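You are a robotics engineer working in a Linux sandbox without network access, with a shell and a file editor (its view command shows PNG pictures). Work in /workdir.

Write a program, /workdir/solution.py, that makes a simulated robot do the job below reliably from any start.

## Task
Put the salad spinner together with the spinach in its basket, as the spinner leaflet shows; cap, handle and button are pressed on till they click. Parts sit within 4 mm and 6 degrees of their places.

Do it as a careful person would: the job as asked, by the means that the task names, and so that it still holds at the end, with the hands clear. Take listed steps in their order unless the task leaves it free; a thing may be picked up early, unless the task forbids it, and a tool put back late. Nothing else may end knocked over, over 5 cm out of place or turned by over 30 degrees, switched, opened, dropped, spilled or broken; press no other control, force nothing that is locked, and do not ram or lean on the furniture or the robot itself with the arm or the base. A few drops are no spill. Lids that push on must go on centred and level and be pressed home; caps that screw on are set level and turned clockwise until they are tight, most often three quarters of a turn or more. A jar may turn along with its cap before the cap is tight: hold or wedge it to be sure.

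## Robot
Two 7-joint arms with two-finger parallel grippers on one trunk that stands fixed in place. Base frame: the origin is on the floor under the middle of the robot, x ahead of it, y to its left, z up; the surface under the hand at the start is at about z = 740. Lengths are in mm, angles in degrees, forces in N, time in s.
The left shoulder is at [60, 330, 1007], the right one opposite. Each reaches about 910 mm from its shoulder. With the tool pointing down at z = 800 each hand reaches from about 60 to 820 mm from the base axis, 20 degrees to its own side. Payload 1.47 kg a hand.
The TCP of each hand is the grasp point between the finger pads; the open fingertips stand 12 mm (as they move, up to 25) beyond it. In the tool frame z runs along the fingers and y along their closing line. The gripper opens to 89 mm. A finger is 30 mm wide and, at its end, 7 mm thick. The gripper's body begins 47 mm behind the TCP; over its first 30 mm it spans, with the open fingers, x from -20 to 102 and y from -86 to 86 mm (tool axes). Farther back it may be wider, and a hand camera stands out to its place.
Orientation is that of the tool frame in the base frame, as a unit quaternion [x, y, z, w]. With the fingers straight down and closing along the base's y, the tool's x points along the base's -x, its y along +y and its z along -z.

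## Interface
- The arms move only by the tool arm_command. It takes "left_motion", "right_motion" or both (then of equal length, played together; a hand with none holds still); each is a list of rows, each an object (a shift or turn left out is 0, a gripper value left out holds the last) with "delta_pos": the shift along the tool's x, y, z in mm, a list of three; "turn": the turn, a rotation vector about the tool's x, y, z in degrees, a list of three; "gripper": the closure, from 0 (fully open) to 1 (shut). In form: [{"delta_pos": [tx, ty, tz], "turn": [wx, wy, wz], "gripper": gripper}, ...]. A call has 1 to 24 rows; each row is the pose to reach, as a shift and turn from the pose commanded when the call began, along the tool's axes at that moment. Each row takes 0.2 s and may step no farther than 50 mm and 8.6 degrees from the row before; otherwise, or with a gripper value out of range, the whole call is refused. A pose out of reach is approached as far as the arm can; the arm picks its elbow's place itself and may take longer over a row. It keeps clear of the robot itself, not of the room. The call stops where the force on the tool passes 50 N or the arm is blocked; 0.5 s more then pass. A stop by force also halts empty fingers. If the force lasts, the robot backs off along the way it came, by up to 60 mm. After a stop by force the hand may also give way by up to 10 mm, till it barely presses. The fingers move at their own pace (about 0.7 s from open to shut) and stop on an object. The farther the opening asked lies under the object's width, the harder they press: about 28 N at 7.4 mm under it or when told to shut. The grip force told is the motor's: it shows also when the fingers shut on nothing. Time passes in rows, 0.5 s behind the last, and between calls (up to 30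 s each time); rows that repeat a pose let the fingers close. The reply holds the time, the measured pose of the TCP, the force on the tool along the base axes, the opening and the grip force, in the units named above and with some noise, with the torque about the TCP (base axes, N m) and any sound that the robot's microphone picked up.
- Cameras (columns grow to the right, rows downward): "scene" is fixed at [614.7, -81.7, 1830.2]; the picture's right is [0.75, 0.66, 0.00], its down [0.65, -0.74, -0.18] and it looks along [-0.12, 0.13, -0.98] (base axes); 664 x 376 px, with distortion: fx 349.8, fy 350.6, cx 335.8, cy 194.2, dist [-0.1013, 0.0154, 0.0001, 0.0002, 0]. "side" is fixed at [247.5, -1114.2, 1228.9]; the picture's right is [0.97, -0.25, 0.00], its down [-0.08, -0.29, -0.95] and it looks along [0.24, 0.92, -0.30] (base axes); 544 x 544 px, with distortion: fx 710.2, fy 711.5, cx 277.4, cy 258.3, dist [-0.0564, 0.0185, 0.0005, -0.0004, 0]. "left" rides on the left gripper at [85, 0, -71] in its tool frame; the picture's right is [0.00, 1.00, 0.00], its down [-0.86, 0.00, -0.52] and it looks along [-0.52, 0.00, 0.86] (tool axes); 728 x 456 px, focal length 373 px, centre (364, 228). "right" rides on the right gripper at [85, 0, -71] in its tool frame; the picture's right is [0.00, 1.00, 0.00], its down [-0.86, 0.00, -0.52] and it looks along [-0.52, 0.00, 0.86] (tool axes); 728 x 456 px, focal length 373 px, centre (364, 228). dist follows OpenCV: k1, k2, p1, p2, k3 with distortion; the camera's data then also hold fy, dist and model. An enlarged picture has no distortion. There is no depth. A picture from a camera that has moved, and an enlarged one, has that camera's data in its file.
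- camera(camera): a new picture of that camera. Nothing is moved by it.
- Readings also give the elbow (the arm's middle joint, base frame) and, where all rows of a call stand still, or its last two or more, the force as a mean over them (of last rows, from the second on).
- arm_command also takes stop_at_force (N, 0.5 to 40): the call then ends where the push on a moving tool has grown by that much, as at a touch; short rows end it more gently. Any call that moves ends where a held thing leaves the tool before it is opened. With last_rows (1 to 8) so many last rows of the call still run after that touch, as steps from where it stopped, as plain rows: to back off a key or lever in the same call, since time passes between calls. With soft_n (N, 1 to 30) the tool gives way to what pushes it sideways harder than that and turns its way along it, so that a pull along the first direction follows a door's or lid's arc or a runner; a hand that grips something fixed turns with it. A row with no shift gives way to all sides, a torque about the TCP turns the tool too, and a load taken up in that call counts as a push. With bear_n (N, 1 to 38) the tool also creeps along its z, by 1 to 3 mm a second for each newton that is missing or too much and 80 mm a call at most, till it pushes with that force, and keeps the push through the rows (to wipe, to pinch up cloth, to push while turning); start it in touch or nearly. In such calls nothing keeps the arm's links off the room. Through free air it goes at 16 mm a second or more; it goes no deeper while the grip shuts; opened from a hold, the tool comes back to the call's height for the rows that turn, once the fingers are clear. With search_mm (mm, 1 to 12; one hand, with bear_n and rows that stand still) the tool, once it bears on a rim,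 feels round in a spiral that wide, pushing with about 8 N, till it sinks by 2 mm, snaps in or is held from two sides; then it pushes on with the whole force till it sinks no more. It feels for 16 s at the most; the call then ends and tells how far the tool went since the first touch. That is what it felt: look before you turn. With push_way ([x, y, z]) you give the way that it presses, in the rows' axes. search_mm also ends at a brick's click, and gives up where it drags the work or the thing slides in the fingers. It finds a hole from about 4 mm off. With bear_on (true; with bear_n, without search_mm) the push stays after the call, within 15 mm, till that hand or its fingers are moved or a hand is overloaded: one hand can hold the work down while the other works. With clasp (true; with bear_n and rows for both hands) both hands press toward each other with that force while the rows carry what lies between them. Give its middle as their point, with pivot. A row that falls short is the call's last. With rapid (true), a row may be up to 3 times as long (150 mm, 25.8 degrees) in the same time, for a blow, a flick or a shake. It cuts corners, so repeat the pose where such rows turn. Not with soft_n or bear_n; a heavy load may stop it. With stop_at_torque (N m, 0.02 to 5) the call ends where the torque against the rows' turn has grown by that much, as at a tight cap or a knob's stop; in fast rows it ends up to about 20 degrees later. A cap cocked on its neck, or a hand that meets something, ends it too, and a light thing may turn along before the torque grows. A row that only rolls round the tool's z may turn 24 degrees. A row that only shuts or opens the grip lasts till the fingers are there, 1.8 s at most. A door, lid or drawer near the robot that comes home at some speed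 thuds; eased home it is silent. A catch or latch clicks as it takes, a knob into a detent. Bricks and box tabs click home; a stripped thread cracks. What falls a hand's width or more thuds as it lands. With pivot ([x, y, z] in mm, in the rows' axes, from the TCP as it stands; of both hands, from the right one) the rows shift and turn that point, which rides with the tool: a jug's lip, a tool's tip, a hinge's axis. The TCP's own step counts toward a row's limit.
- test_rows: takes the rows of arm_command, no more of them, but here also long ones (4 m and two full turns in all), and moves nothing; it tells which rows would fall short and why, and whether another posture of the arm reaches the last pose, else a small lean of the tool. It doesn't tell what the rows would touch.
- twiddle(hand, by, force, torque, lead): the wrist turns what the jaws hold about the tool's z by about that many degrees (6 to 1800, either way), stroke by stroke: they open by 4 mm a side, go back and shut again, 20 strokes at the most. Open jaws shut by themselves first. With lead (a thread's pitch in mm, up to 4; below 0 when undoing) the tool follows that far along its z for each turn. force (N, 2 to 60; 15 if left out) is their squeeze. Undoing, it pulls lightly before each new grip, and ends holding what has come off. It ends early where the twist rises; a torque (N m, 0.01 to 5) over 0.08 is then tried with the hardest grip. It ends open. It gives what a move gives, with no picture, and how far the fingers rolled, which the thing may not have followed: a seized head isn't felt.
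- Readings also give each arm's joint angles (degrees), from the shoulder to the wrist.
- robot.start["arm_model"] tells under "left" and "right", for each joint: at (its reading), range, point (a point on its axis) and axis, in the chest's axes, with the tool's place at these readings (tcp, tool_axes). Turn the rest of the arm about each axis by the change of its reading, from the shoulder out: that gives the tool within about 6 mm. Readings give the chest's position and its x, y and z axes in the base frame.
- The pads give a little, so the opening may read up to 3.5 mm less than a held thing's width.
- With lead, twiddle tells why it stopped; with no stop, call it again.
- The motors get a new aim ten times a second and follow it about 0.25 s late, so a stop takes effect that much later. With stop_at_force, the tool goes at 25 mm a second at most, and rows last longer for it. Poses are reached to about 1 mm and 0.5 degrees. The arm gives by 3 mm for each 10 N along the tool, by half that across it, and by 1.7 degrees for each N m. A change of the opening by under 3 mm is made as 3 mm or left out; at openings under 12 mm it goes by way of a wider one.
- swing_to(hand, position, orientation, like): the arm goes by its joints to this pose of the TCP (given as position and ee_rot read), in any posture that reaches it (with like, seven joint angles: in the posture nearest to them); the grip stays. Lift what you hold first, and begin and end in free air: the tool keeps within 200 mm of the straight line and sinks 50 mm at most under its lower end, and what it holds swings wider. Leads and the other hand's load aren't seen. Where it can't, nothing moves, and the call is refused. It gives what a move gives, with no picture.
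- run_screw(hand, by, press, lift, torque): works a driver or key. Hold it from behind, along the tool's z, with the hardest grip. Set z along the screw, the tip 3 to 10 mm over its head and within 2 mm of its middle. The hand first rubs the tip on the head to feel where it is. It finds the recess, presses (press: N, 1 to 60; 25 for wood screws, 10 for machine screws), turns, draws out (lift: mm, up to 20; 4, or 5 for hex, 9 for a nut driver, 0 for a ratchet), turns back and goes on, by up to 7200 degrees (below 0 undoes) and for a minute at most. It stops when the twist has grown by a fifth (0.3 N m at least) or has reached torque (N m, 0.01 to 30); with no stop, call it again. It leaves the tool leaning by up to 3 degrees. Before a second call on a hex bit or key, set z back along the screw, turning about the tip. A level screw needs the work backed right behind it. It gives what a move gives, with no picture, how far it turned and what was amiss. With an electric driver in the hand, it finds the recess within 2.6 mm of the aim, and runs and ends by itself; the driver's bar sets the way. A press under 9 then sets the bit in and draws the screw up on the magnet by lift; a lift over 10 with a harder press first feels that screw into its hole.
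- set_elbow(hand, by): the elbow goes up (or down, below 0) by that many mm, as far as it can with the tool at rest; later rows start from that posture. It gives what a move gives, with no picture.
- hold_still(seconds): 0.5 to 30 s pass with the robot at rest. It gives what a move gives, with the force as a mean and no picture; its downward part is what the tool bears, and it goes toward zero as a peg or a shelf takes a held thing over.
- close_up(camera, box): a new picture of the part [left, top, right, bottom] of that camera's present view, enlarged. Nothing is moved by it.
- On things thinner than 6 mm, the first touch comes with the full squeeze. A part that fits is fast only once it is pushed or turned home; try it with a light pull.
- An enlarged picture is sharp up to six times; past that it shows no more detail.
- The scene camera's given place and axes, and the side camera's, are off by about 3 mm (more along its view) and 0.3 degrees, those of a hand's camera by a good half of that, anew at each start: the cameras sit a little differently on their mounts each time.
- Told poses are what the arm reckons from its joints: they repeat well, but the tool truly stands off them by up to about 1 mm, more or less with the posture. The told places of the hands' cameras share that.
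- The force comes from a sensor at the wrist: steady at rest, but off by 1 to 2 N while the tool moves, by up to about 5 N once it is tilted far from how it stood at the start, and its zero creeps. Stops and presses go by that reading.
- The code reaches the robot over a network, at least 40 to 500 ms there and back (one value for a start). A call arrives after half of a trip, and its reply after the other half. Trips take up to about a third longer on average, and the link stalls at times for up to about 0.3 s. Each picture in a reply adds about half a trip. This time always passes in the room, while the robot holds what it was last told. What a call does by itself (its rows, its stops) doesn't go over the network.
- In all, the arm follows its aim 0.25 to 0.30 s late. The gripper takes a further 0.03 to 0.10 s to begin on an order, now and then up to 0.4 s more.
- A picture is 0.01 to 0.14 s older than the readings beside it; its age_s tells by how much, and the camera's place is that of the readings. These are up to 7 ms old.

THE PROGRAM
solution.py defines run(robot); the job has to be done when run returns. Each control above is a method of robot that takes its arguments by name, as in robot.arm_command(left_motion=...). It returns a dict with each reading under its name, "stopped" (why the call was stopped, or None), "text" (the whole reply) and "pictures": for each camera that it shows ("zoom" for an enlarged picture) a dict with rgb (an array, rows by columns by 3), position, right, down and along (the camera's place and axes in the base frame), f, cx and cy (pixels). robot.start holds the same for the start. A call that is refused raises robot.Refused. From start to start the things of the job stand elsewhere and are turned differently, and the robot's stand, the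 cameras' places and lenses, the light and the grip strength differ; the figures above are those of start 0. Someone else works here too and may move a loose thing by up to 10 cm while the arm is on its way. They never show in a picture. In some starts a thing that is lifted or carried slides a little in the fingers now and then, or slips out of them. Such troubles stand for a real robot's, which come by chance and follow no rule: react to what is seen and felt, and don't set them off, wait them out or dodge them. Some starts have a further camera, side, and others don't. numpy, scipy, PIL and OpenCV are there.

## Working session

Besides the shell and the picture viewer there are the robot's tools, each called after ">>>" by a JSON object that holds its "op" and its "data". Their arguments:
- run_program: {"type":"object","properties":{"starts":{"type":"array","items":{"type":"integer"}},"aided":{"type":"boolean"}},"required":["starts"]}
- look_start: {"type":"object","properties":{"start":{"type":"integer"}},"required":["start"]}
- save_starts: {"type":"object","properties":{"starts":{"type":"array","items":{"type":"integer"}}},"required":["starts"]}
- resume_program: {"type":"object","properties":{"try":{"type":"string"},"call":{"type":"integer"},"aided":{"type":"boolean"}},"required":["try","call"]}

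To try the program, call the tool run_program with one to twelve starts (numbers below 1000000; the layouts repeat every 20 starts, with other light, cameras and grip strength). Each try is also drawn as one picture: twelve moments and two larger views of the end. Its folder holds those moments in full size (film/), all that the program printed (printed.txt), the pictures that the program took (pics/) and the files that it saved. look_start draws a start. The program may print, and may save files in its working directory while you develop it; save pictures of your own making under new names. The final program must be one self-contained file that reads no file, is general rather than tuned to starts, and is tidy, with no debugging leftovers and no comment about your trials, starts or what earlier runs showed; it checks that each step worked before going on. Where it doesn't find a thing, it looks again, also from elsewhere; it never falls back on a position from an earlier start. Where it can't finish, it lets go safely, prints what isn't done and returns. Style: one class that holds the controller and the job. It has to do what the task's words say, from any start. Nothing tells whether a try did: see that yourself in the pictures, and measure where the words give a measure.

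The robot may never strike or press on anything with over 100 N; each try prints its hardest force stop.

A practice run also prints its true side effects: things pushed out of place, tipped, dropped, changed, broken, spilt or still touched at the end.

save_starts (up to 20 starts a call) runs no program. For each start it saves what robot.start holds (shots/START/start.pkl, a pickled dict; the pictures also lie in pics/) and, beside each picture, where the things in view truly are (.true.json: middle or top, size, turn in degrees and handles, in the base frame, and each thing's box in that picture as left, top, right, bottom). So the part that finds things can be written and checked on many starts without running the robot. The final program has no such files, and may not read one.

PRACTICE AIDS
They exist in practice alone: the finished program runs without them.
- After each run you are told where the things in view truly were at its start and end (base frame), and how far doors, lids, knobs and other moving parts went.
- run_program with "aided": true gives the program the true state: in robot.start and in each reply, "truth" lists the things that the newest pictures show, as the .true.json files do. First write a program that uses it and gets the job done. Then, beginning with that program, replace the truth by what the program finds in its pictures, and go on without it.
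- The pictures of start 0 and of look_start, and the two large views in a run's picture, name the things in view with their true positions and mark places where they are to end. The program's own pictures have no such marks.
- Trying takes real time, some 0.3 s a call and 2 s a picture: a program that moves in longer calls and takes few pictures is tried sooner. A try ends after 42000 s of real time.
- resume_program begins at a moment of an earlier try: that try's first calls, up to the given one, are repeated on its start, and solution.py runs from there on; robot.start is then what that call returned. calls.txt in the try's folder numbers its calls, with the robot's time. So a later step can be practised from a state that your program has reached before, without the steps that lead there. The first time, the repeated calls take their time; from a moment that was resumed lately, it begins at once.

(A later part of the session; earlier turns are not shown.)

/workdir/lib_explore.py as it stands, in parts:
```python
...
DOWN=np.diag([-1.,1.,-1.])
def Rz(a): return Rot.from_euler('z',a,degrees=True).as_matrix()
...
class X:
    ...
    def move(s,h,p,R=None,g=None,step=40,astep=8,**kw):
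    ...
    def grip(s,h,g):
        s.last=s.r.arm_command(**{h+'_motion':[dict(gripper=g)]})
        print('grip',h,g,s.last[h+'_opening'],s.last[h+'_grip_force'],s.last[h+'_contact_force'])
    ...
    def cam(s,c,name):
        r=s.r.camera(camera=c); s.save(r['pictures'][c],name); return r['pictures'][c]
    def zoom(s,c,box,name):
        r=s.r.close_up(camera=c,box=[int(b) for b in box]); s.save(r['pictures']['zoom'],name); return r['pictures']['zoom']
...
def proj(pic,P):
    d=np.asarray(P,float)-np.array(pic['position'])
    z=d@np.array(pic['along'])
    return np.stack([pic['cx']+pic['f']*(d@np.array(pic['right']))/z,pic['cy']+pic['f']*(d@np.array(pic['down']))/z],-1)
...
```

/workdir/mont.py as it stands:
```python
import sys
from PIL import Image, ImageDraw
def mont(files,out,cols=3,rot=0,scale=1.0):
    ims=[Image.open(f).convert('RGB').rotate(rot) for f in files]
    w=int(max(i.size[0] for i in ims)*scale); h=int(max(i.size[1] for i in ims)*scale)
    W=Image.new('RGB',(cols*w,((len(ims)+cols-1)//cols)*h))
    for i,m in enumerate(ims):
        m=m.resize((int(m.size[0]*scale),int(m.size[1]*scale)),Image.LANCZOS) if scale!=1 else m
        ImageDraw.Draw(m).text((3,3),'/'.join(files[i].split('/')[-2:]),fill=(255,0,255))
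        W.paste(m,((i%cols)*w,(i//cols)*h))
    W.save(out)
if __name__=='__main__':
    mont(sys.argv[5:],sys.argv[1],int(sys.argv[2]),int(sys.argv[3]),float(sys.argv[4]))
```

View /workdir/v.png

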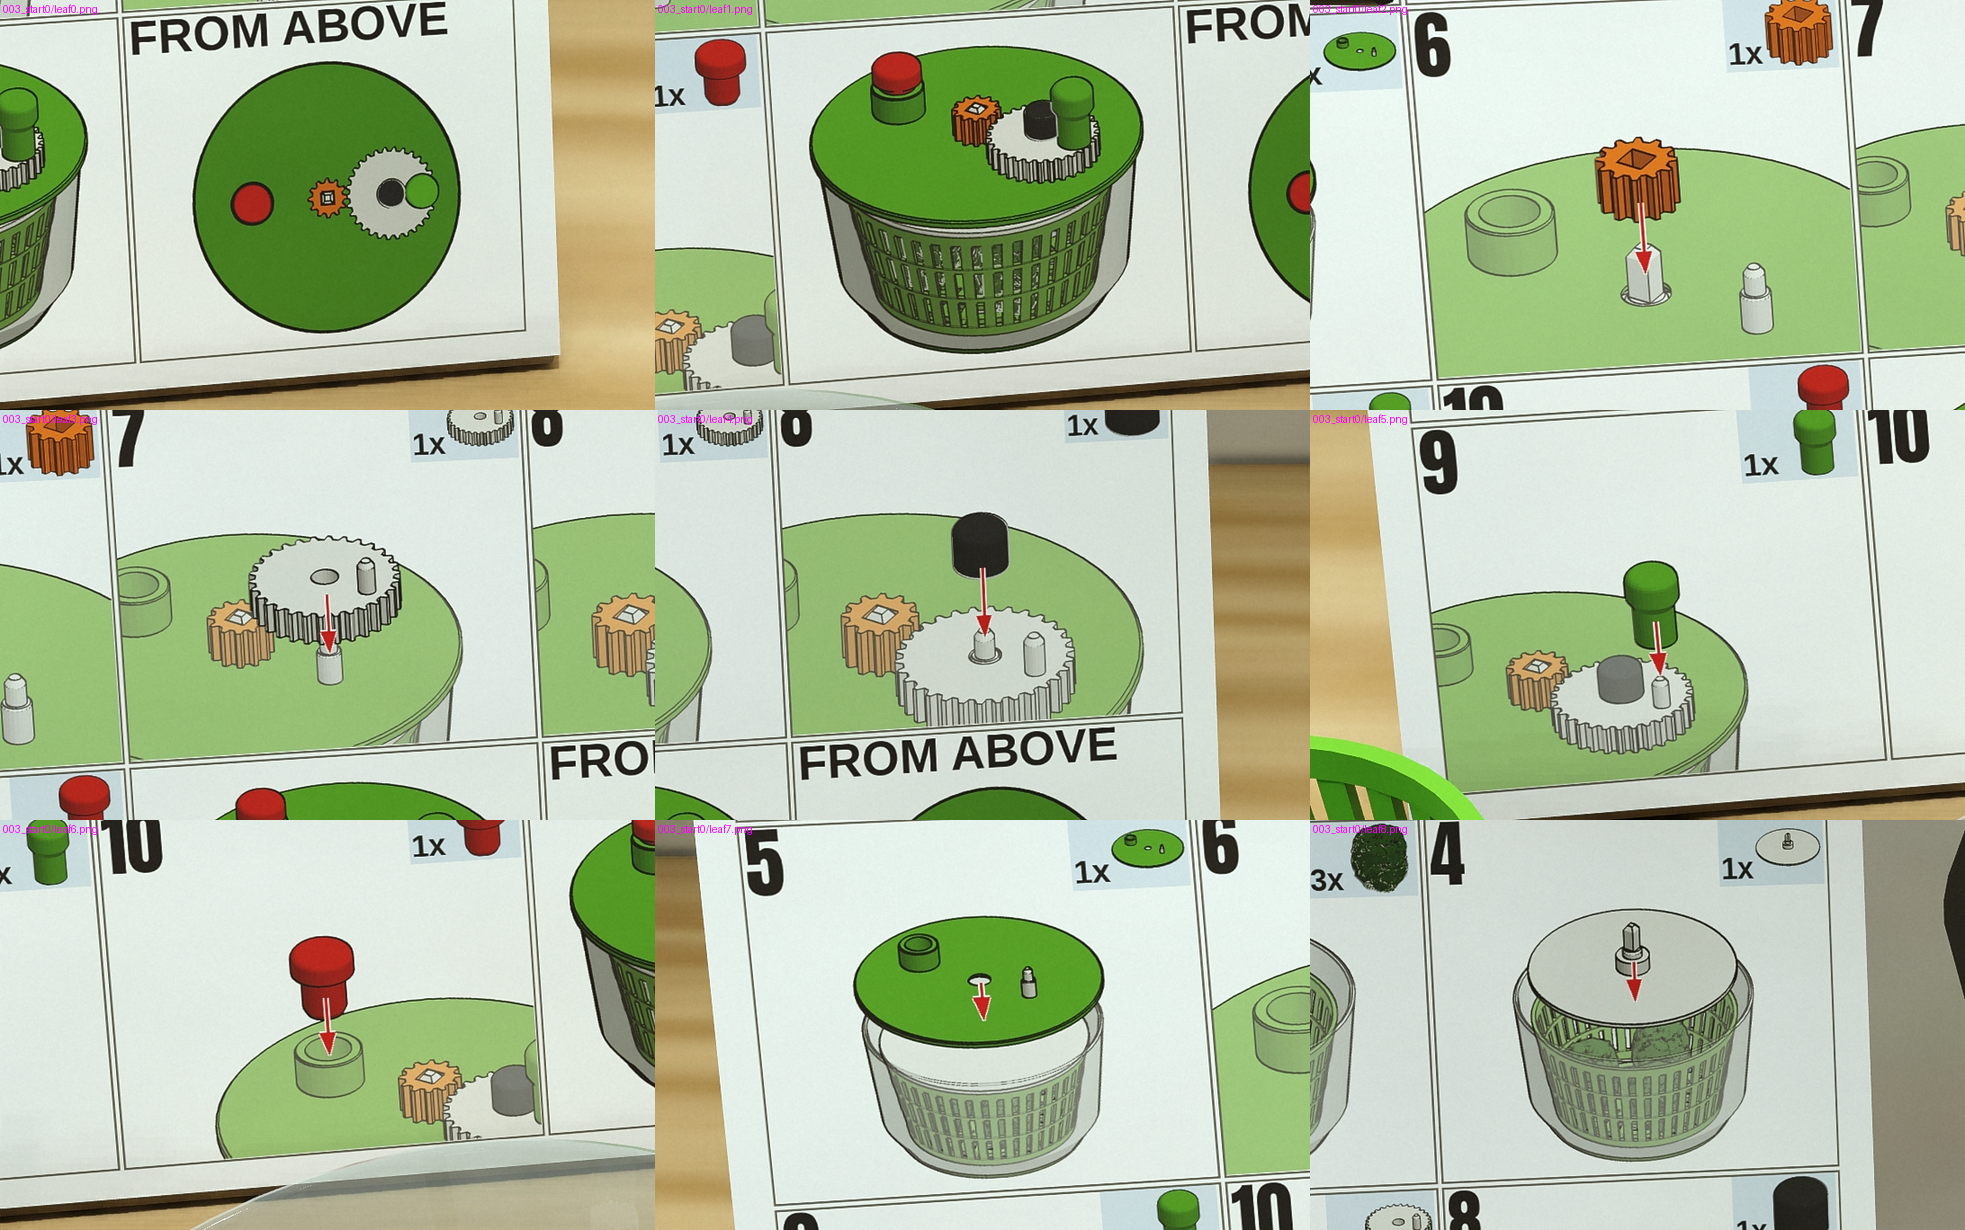

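View /workdir/v2.png

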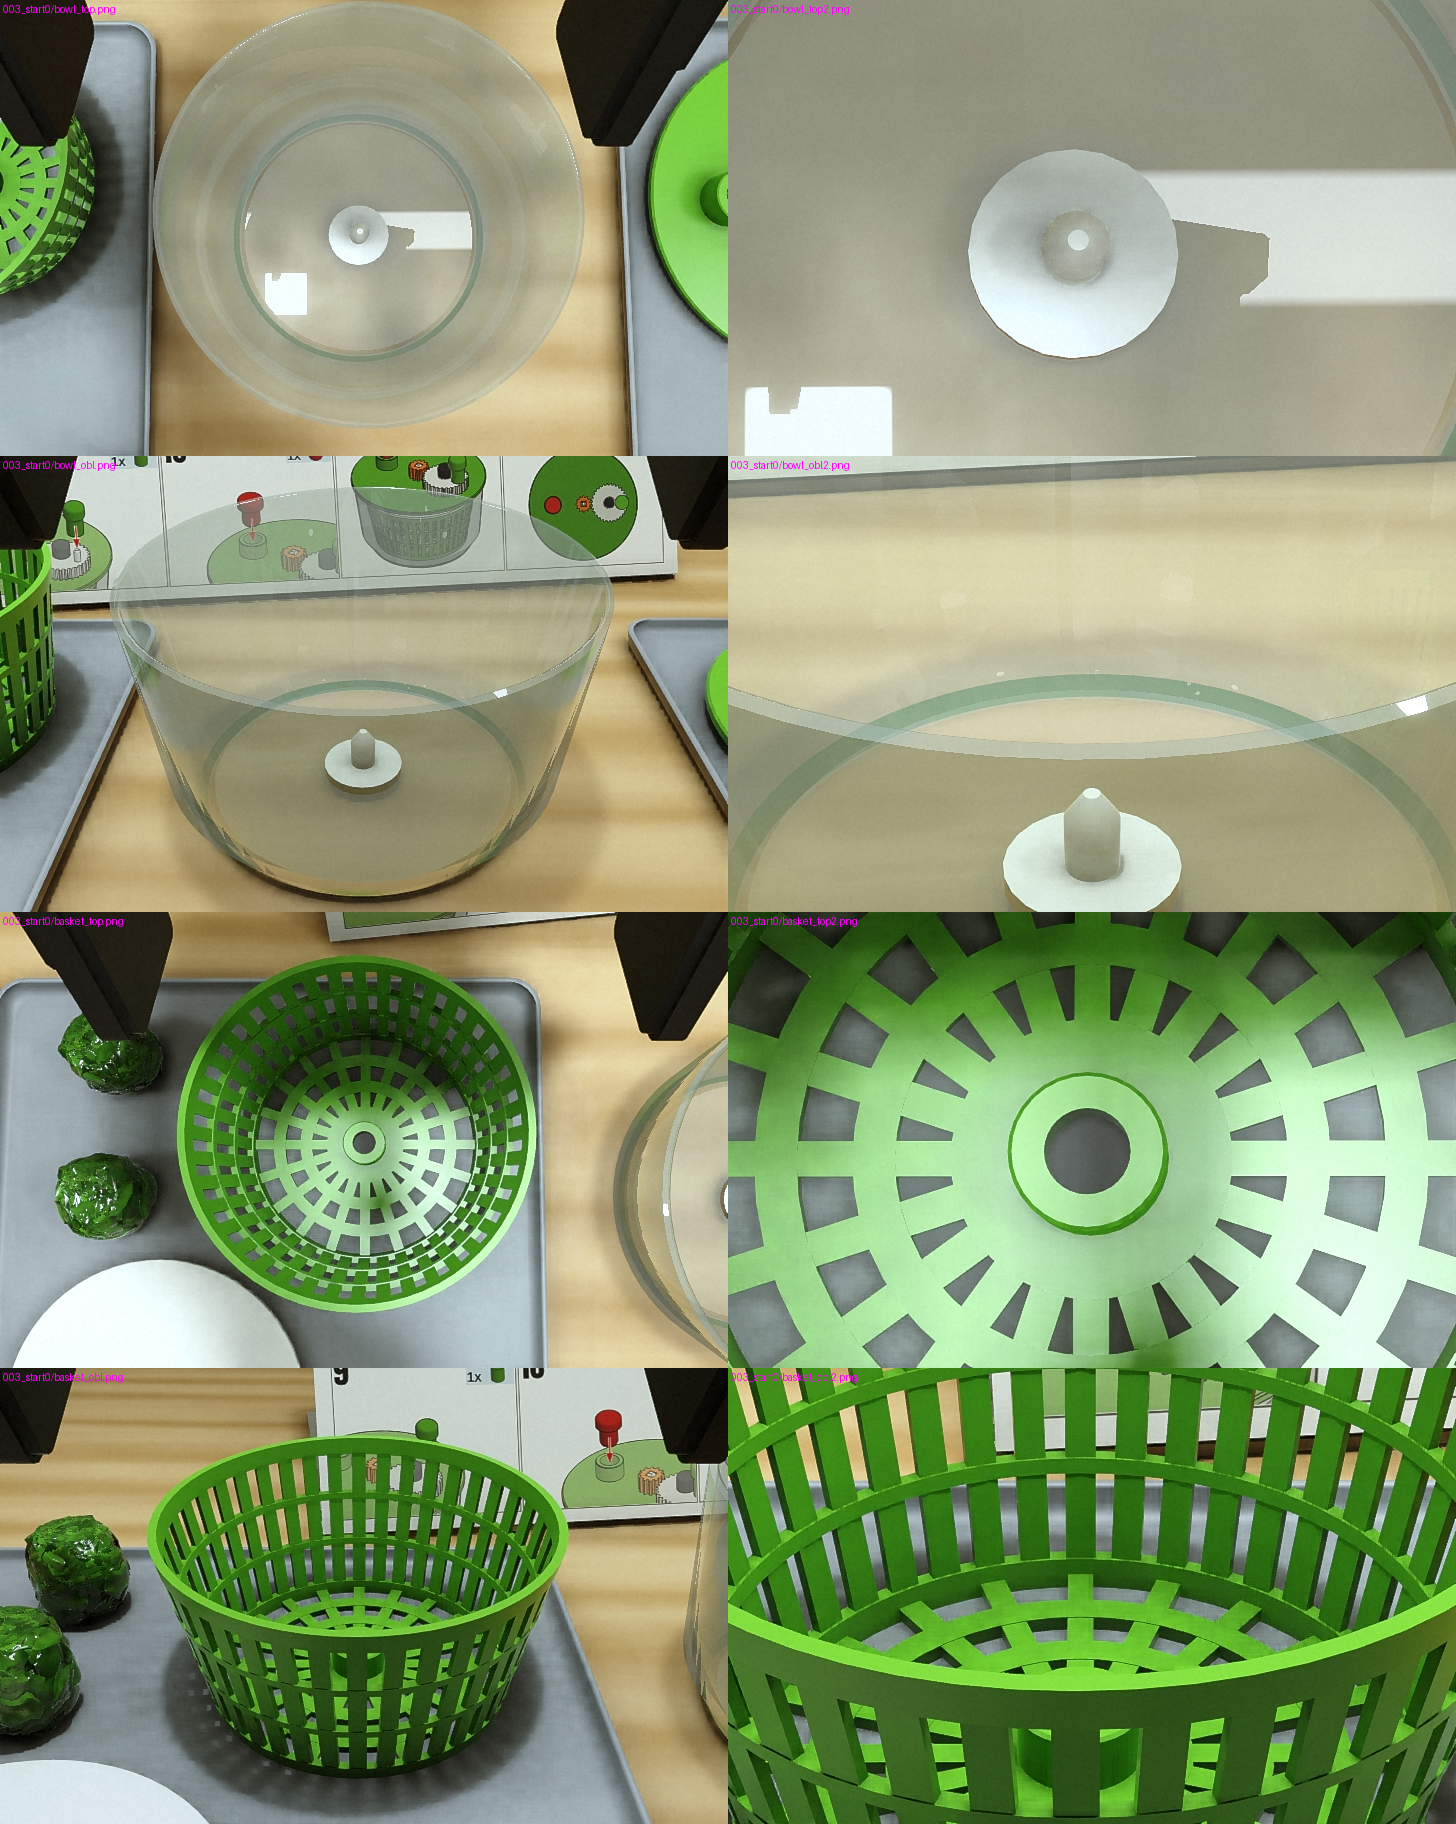

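View /workdir/v3.png

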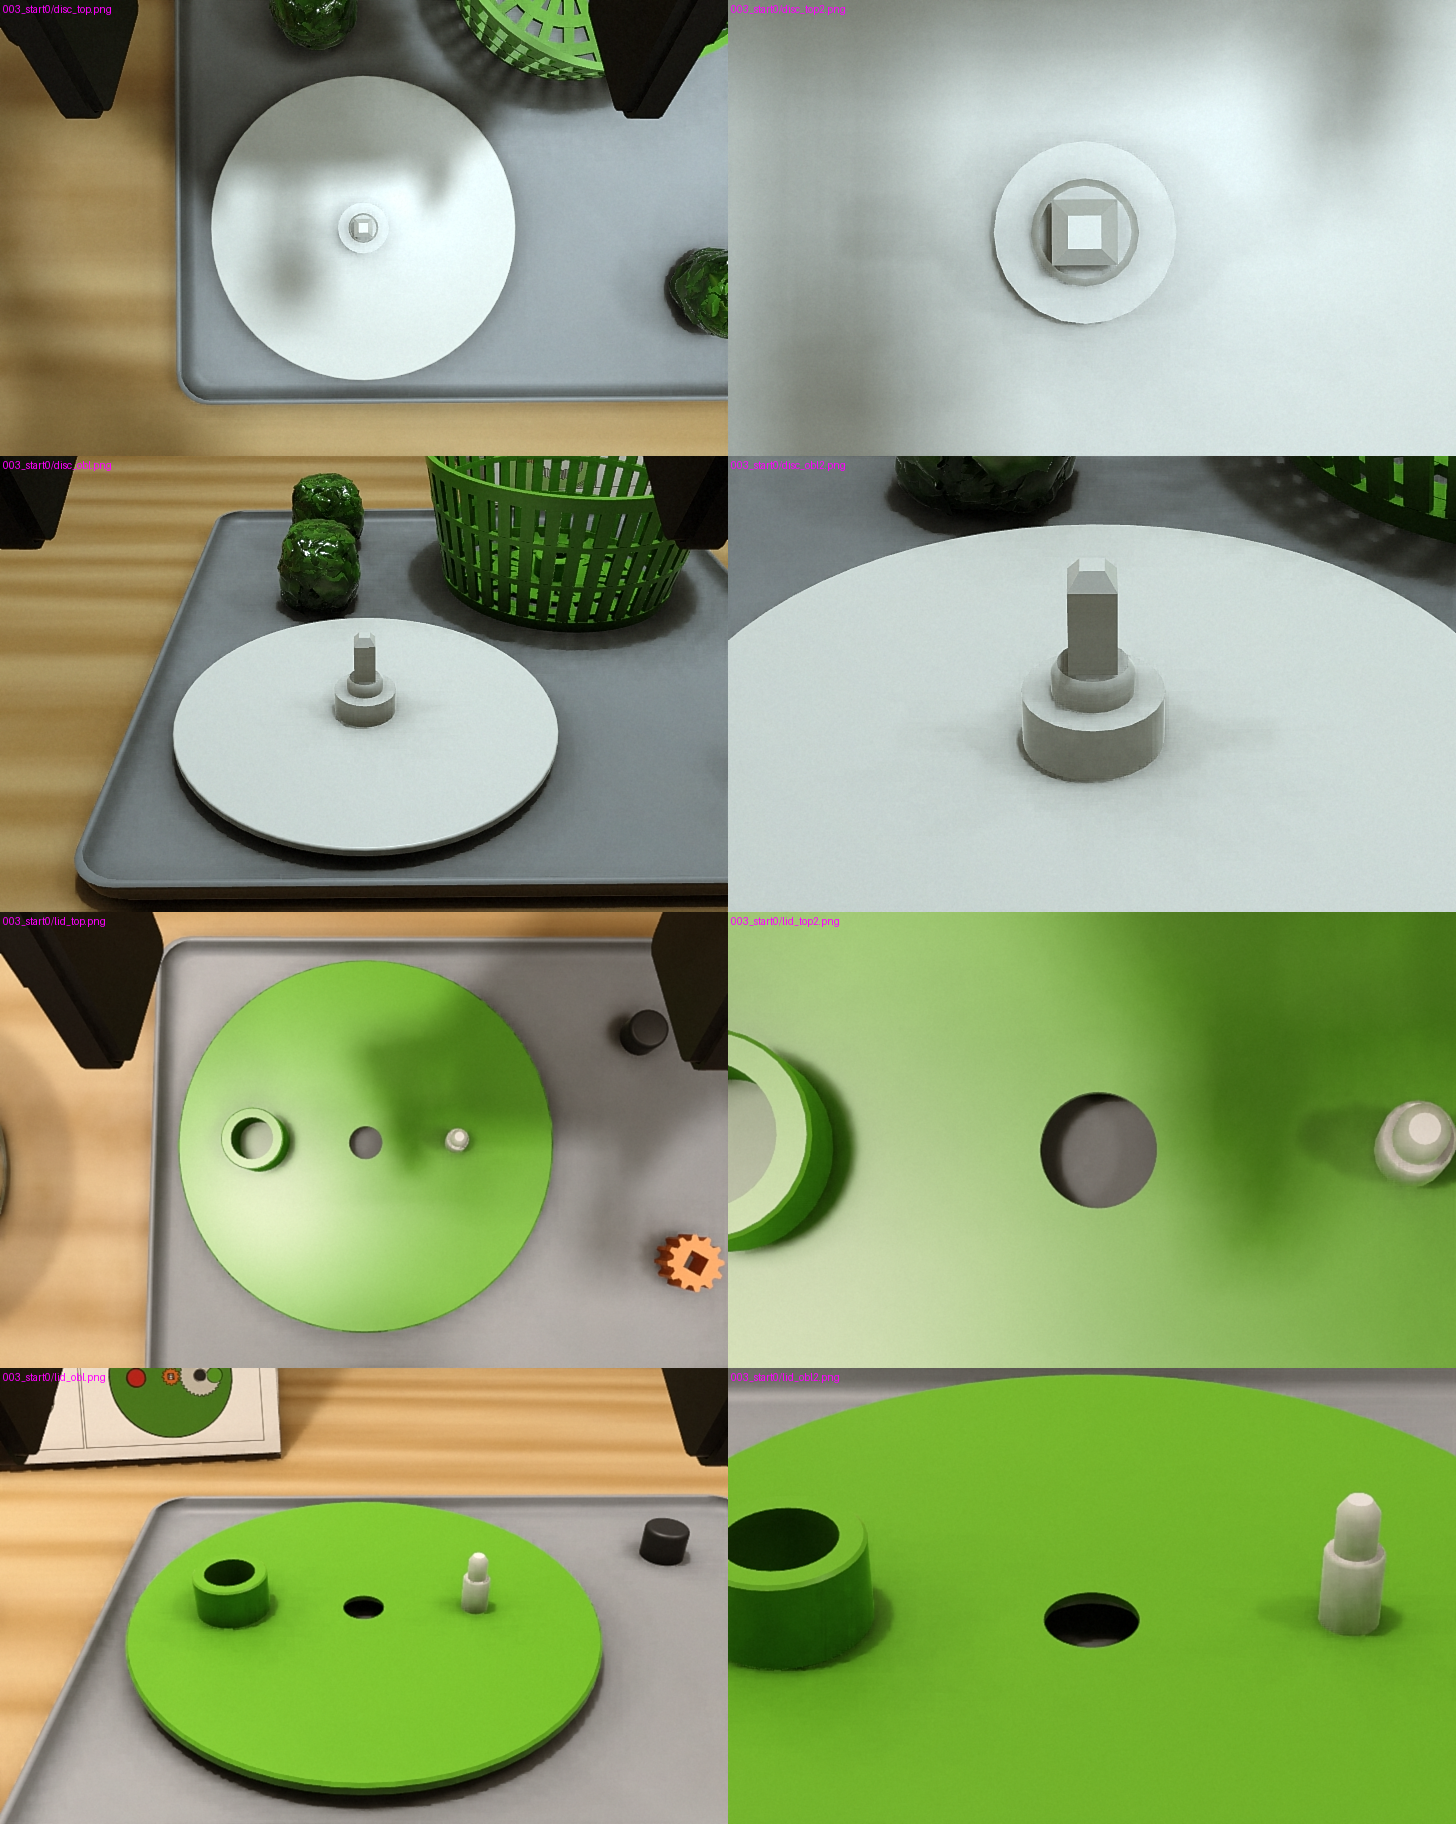

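View /workdir/v4.png

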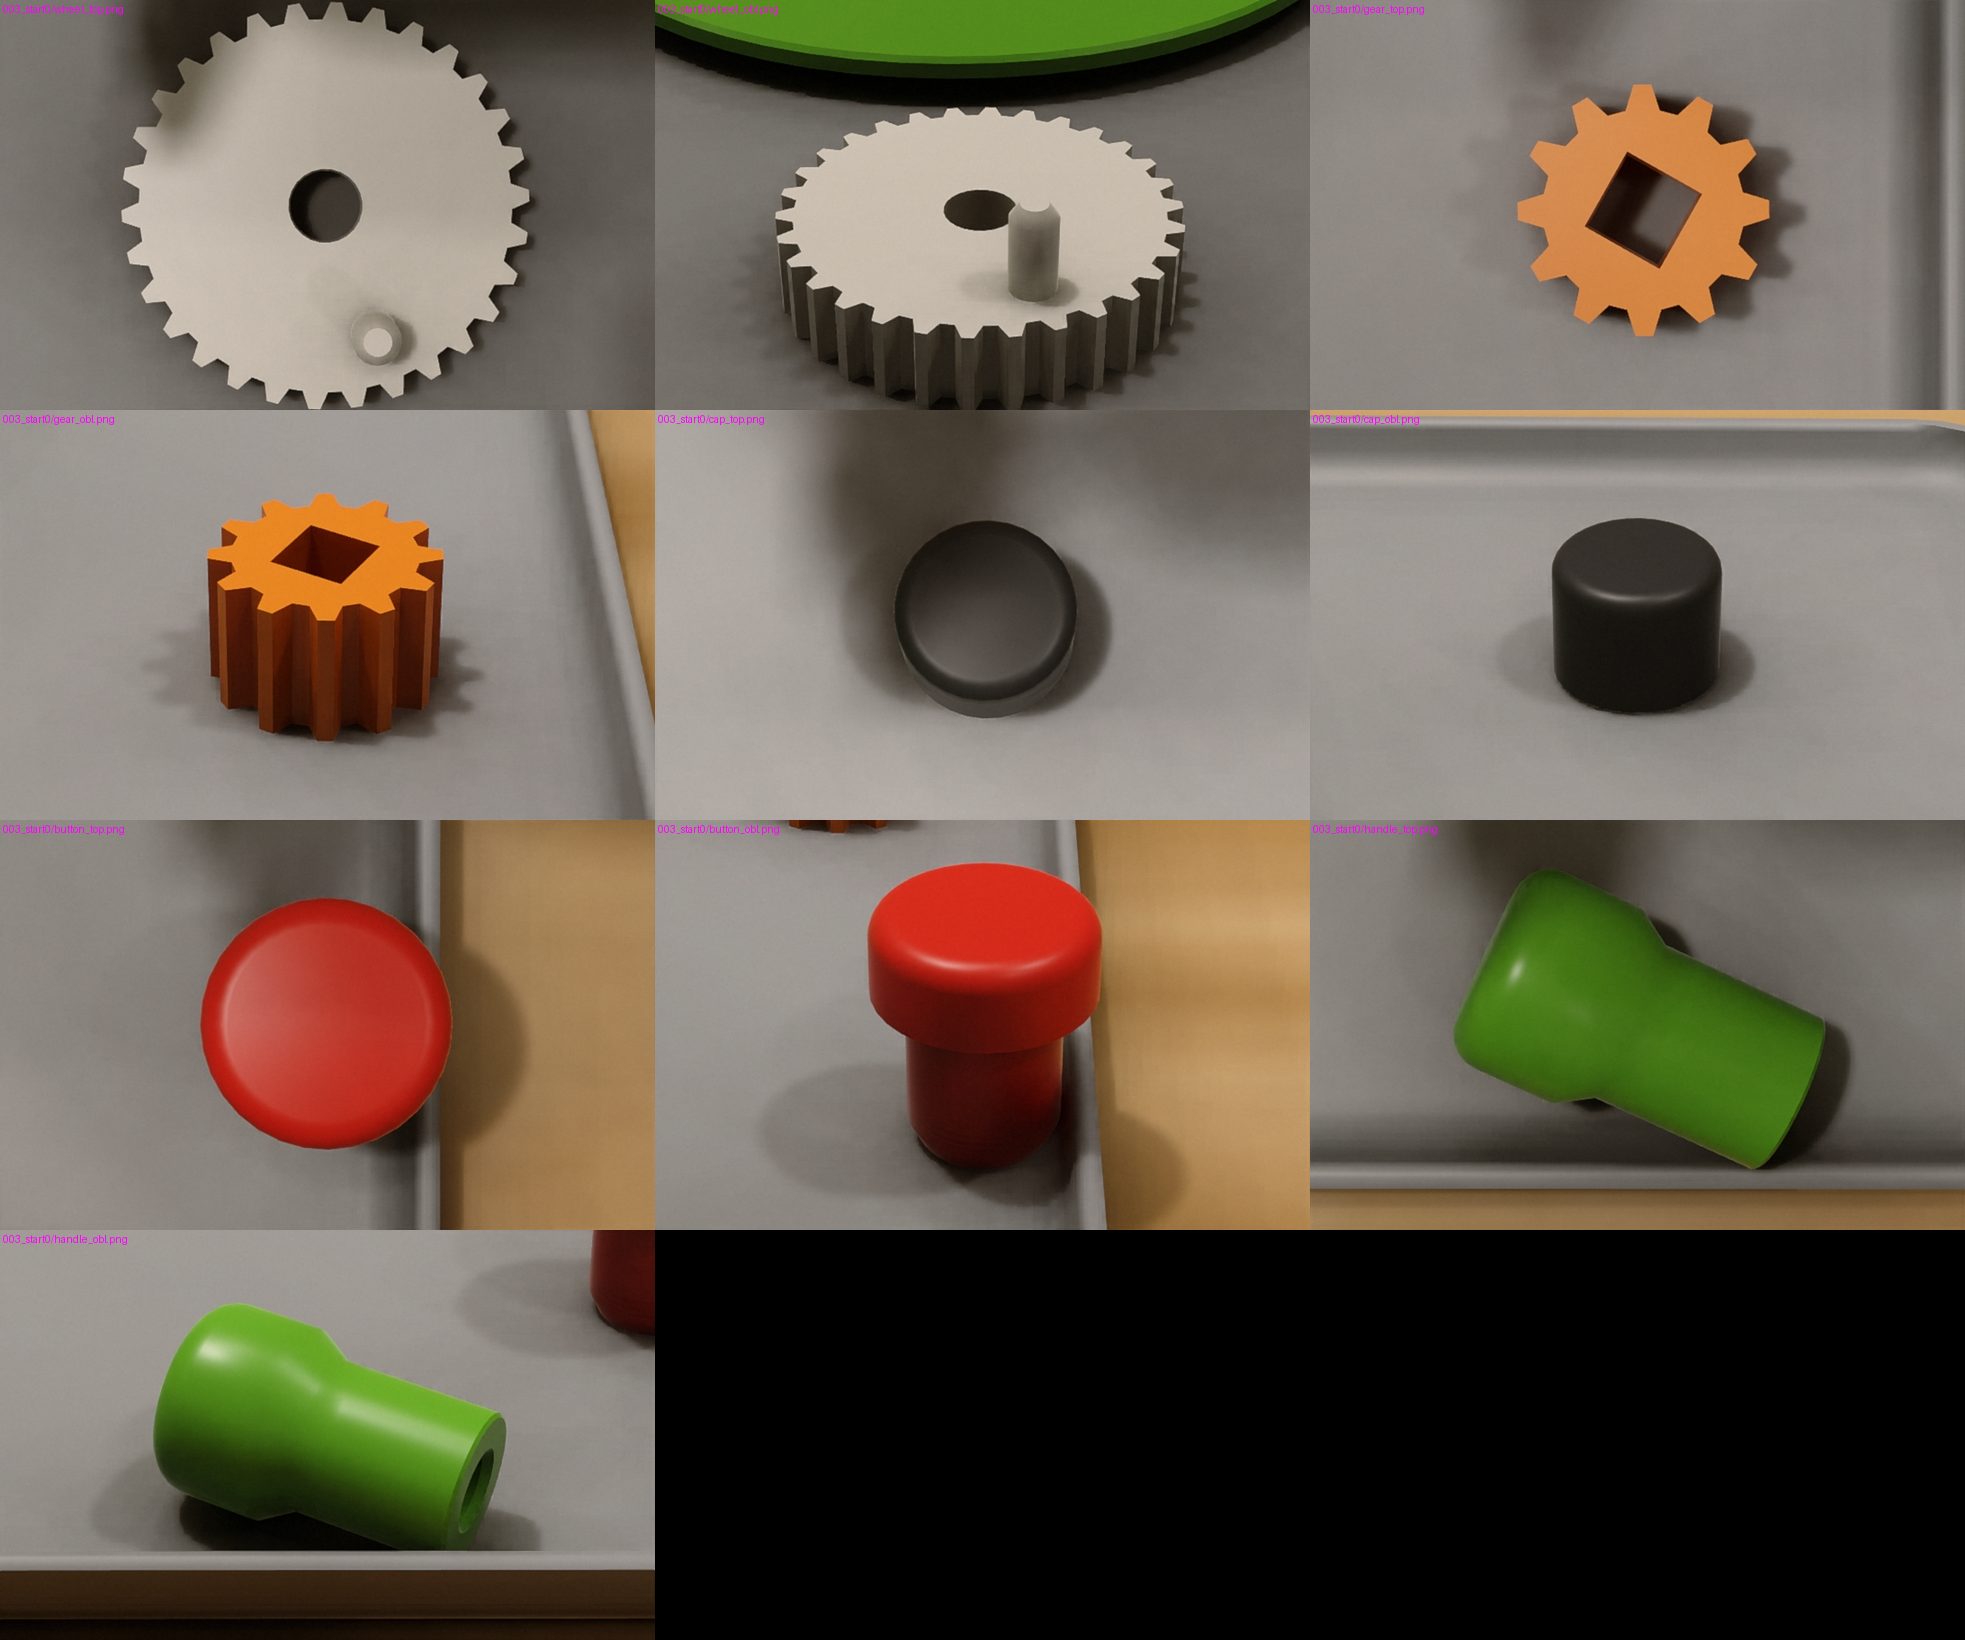

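```bash
cd /workdir; cp lib_explore.py solution.py; cat >> solution.py <<'E'
def run(robot):
    x=X(robot)
    side=robot.start['pictures']['side']
    P=np.array([400,-380,1050.])
    x.move('right',P,DOWN)
    d=P-np.array(side['position']); az=np.degrees(np.arctan2(d[1],d[0]))
    u,v=proj(side,P+[0,0,60]); print(u,v,az)
    for nm,R in [('a',Rz(az)@DOWN),('b',Rz(az+90)@DOWN)]:
        x.move('right',P,R)
        for g in ([0,0.3,0.5,0.75,1] if nm=='a' else [1,0]):
            x.grip('right',g); x.grip('right',g)
            x.zoom('side',[u-120,max(0,v-120),u+120,max(0,v-120)+240],f'g{nm}{int(g*100)}')
            if nm=='a': x.cam('right',f'h{int(g*100)}')
            print(x.last['right_position'],x.last['right_ee_rot'])
    x.move('right',[400,-420,900],DOWN)
    for g in [0,0.15,0.3,0.5,0.65,0.75,0.85,1]:
        x.grip('right',g)
        x.move('right',[450,-450,772],DOWN)
        r=x.move('right',[450,-450,748],DOWN,step=2,stop_at_force=3)
        print(r['text'] if g==0 else '')
        x.last=robot.hold_still(seconds=0.5); print('TOUCH',g,x.last['right_opening'],x.last['right_position'],x.last['right_contact_force'])
        x.move('right',[450,-450,780],DOWN)
E
```

```text
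(no output)
```

>>> {"op": "run_program", "data": {"starts": [0]}}

```text
start 0: the program ran to its end; ended at 83 s after 70 calls; force stops 0; side effects: none; picture: runs/004_start0/film.png
truly, at the start (base frame, mm): spinner bowl middle [584.0, 96.0, 788.0], turned -92.0 degrees; spinner basket middle [614.0, 298.0, 780.0], turned -90.0 degrees; bunch of fresh spinach middle [659.0, 424.0, 764.0], turned 21.0 degrees; bunch of fresh spinach middle [588.0, 425.0, 764.0], turned -30.0 degrees; bunch of fresh spinach middle [449.0, 229.0, 764.0], turned -46.0 degrees; drive disc middle [480.0, 402.0, 765.0], turned -90.0 degrees; spinner lid middle [601.0, -148.0, 760.0], turned -90.0 degrees; small gear middle [545.0, -300.0, 752.0], turned 61.0 degrees; crank wheel middle [459.0, -154.0, 757.0], turned -159.0 degrees; axle cap middle [655.0, -282.0, 751.0], turned 177.0 degrees; crank handle middle [411.0, -278.0, 755.0], turned -115.0 degrees; brake button middle [459.0, -322.0, 759.0], turned 1.0 degrees; grey tray middle [548.0, -190.0, 745.0], turned -90.0 degrees; grey tray middle [548.0, 350.0, 745.0], turned -90.0 degrees
truly, at the end (base frame, mm): spinner bowl middle [584.0, 96.0, 788.0], turned -92.0 degrees; spinner basket middle [614.0, 298.0, 780.0], turned -90.0 degrees; bunch of fresh spinach middle [659.0, 424.0, 764.0], turned 21.0 degrees; bunch of fresh spinach middle [588.0, 425.0, 764.0], turned -30.0 degrees; bunch of fresh spinach middle [449.0, 229.0, 764.0], turned -46.0 degrees; drive disc middle [480.0, 402.0, 765.0], turned -90.0 degrees; spinner lid middle [601.0, -148.0, 760.0], turned -90.0 degrees; small gear middle [545.0, -300.0, 752.0], turned 61.0 degrees; crank wheel middle [459.0, -154.0, 757.0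], turned -159.0 degrees; axle cap middle [655.0, -282.0, 751.0], turned 177.0 degrees; crank handle middle [411.0, -278.0, 755.0], turned -115.0 degrees; brake button middle [459.0, -322.0, 759.0], turned 1.0 degrees; grey tray middle [548.0, -190.0, 745.0], turned -90.0 degrees; grey tray middle [548.0, 350.0, 745.0], turned -90.0 degrees
 62.0
grip right 0.5 43.9 0.1 [-0.1, 0.0, -0.3]
move right [ 450 -450  772] -> [450.6, -449.9, 770.7] None [0.2, 0.1, -0.5] 43.9
move right [ 450 -450  748] -> [450.2, -449.7, 764.1] stopped in row 6 (right hand): the force on the tool changed by as much as was asked; the commanded pose now lies on the row's line, as far along as the tool got [-0.2, 0.4, 0.3] 43.9

TOUCH 0.5 43.9 [450.3, -450.0, 764.1] [-0.3, 0.1, 0.4]
move right [ 450 -450  780] -> [449.8, -450.6, 779.7] None [-0.1, 0.0, -0.1] 43.9
grip right 0.65 30.7 0.1 [-0.2, 0.1, -0.3]
move right [ 450 -450  772] -> [450.4, -449.4, 772.2] None [-0.1, 0.3, -0.4] 30.7
move right [ 450 -450  748] -> [450.0, -450.3, 765.4] stopped in row 6 (right hand): the force on the tool changed by as much as was asked; the commanded pose now lies on the row's line, as far along as the tool got [-0.1, 0.3, 0.0] 30.7

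TOUCH 0.65 30.7 [450.1, -450.3, 765.4] [-0.1, 0.1, -0.2]
move right [ 450 -450  780] -> [449.1, -449.8, 779.4] None [-0.1, 0.2, -0.2] 30.7
grip right 0.75 22.1 0.1 [-0.1, 0.1, 0.0]
move right [ 450 -450  772] -> [449.6, -450.1, 772.3] None [-0.2, 0.2, 0.0] 22.1
move right [ 450 -450  748] -> [449.9, -450.4, 765.7] stopped in row 6 (right hand): the force on the tool changed by as much as was asked; the commanded pose now lies on the row's line, as far along as the tool got [-0.2, -0.1, 0.2] 22.1

TOUCH 0.75 22.1 [450.0, -450.5, 765.7] [-0.1, 0.0, -0.2]
move right [ 450 -450  780] -> [449.9, -450.2, 779.5] None [0.0, 0.3, -0.2] 22.1
grip right 0.85 12.9 0.0 [0.0, 0.3, -0.3]
move right [ 450 -450  772] -> [450.2, -450.3, 772.4] None [0.0, 0.1, -0.2] 12.9
move right [ 450 -450  748] -> [450.4, -449.5, 765.5] stopped in row 6 (right hand): the force on the tool changed by as much as was asked; the commanded pose now lies on the row's line, as far along as the tool got [0.1, 0.0, -0.1] 12.9

TOUCH 0.85 12.9 [450.2, -449.5, 765.4] [-0.1, 0.0, -0.1]
move right [ 450 -450  780] -> [450.2, -449.7, 780.2] None [-0.2, 0.4, -0.3] 12.9
grip right 1 0.0 22.3 [0.2, 0.1, -0.4]
move right [ 450 -450  772] -> [450.3, -450.0, 771.9] None [-0.2, 0.1, -0.1] 0.0
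move right [ 450 -450  748] -> [449.8, -449.7, 764.7] stopped in row 6 (right hand): the force on the tool changed by as much as was asked; the commanded pose now lies on the row's line, as far along as the tool got [-0.4, 0.1, 0.3] 0.0

TOUCH 1 0.0 [449.9, -449.9, 764.7] [-0.1, 0.2, 0.0]
move right [ 450 -450  780] -> [450.4, -450.0, 780.2] None [0.1, 0.2, -0.1] 0.0
```

```bash
cd /workdir; D=runs/004_start0; grep -E "^(TOUCH|grip|\[)" $D/printed.txt | head -50; python3 mont.py v.png 4 0 0.9 $D/g{a0,a30,a50,a75,a100,b100,b0}.png;  python3 mont.py v2.png 3 0 0.7 $D/h{0,30,50,75,100}.png; cat $D/pics/*zoom.json | head -c 400
```

```text
grip right 0 88.8 0.1 [0.0, -0.2, -0.2]
grip right 0 88.8 0.1 [-0.1, -0.1, -0.2]
[399.4, -379.5, 1049.6] [-0.552, 0.834, 0.002, -0.002]
grip right 0.3 62.0 0.1 [-0.1, 0.0, -0.2]
grip right 0.3 62.0 0.0 [-0.1, -0.1, -0.2]
[399.4, -379.5, 1049.6] [-0.552, 0.834, 0.002, -0.002]
grip right 0.5 44.9 0.0 [-0.1, 0.0, -0.2]
grip right 0.5 44.9 0.0 [-0.2, 0.0, -0.2]
[399.9, -380.3, 1049.6] [-0.552, 0.834, 0.002, -0.002]
grip right 0.75 22.1 0.0 [-0.2, 0.0, -0.2]
grip right 0.75 22.1 0.0 [-0.1, 0.1, -0.1]
[399.9, -380.3, 1049.6] [-0.552, 0.834, 0.002, -0.002]
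grip right 1 0.0 22.6 [-0.1, 0.0, -0.1]
grip right 1 0.0 22.5 [-0.2, 0.1, -0.2]
[399.9, -380.3, 1049.6] [-0.552, 0.834, 0.002, -0.002]
grip right 1 0.0 22.5 [-0.3, 0.0, -0.2]
grip right 1 0.0 22.4 [-0.2, 0.0, -0.2]
[399.9, -380.3, 1049.6] [-0.552, 0.834, 0.002, -0.002]
grip right 0 88.8 0.0 [-0.2, 0.0, -0.2]
grip right 0 88.8 0.0 [-0.3, 0.0, -0.1]
[399.9, -380.3, 1049.6] [-0.552, 0.834, 0.002, -0.002]
grip right 0 88.8 0.0 [-0.1, 0.2, -0.2]
TOUCH 0 88.8 [451.1, -449.9, 752.8] [-0.3, 0.2, 0.1]
grip right 0.15 75.9 0.1 [-0.3, 0.4, -0.1]
TOUCH 0.15 75.9 [450.4, -450.1, 757.3] [-0.3, -0.2, 0.2]
grip right 0.3 62.0 0.1 [0.1, 0.0, -0.1]
TOUCH 0.3 62.0 [450.1, -450.3, 761.0] [-0.1, 0.3, 0.2]
grip right 0.5 43.9 0.1 [-0.1, 0.0, -0.3]
TOUCH 0.5 43.9 [450.3, -450.0, 764.1] [-0.3, 0.1, 0.4]
grip right 0.65 30.7 0.1 [-0.2, 0.1, -0.3]
TOUCH 0.65 30.7 [450.1, -450.3, 765.4] [-0.1, 0.1, -0.2]
grip right 0.75 22.1 0.1 [-0.1, 0.1, 0.0]
TOUCH 0.75 22.1 [450.0, -450.5, 765.7] [-0.1, 0.0, -0.2]
grip right 0.85 12.9 0.0 [0.0, 0.3, -0.3]
TOUCH 0.85 12.9 [450.2, -449.5, 765.4] [-0.1, 0.0, -0.1]
grip right 1 0.0 22.3 [0.2, 0.1, -0.4]
TOUCH 1 0.0 [449.9, -449.9, 764.7] [-0.1, 0.2, 0.0]
{"position": [247.5, -1114.2, 1228.9], "right": [0.9673, -0.2537, 0.0], "down": [-0.0756, -0.2881, -0.9546], "along": [0.2422, 0.9234, -0.2978], "f": 1597.5, "cx": 356.9, "cy": 508.1, "age_s": 0.107}{"position": [247.5, -1114.2, 1228.9], "right": [0.9673, -0.2537, 0.0], "down": [-0.0756, -0.2881, -0.9546], "along": [0.2422, 0.9234, -0.2978], "f": 1597.5, "cx": 356.9, "cy": 508.1, "age_s": 0.112}{"
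```

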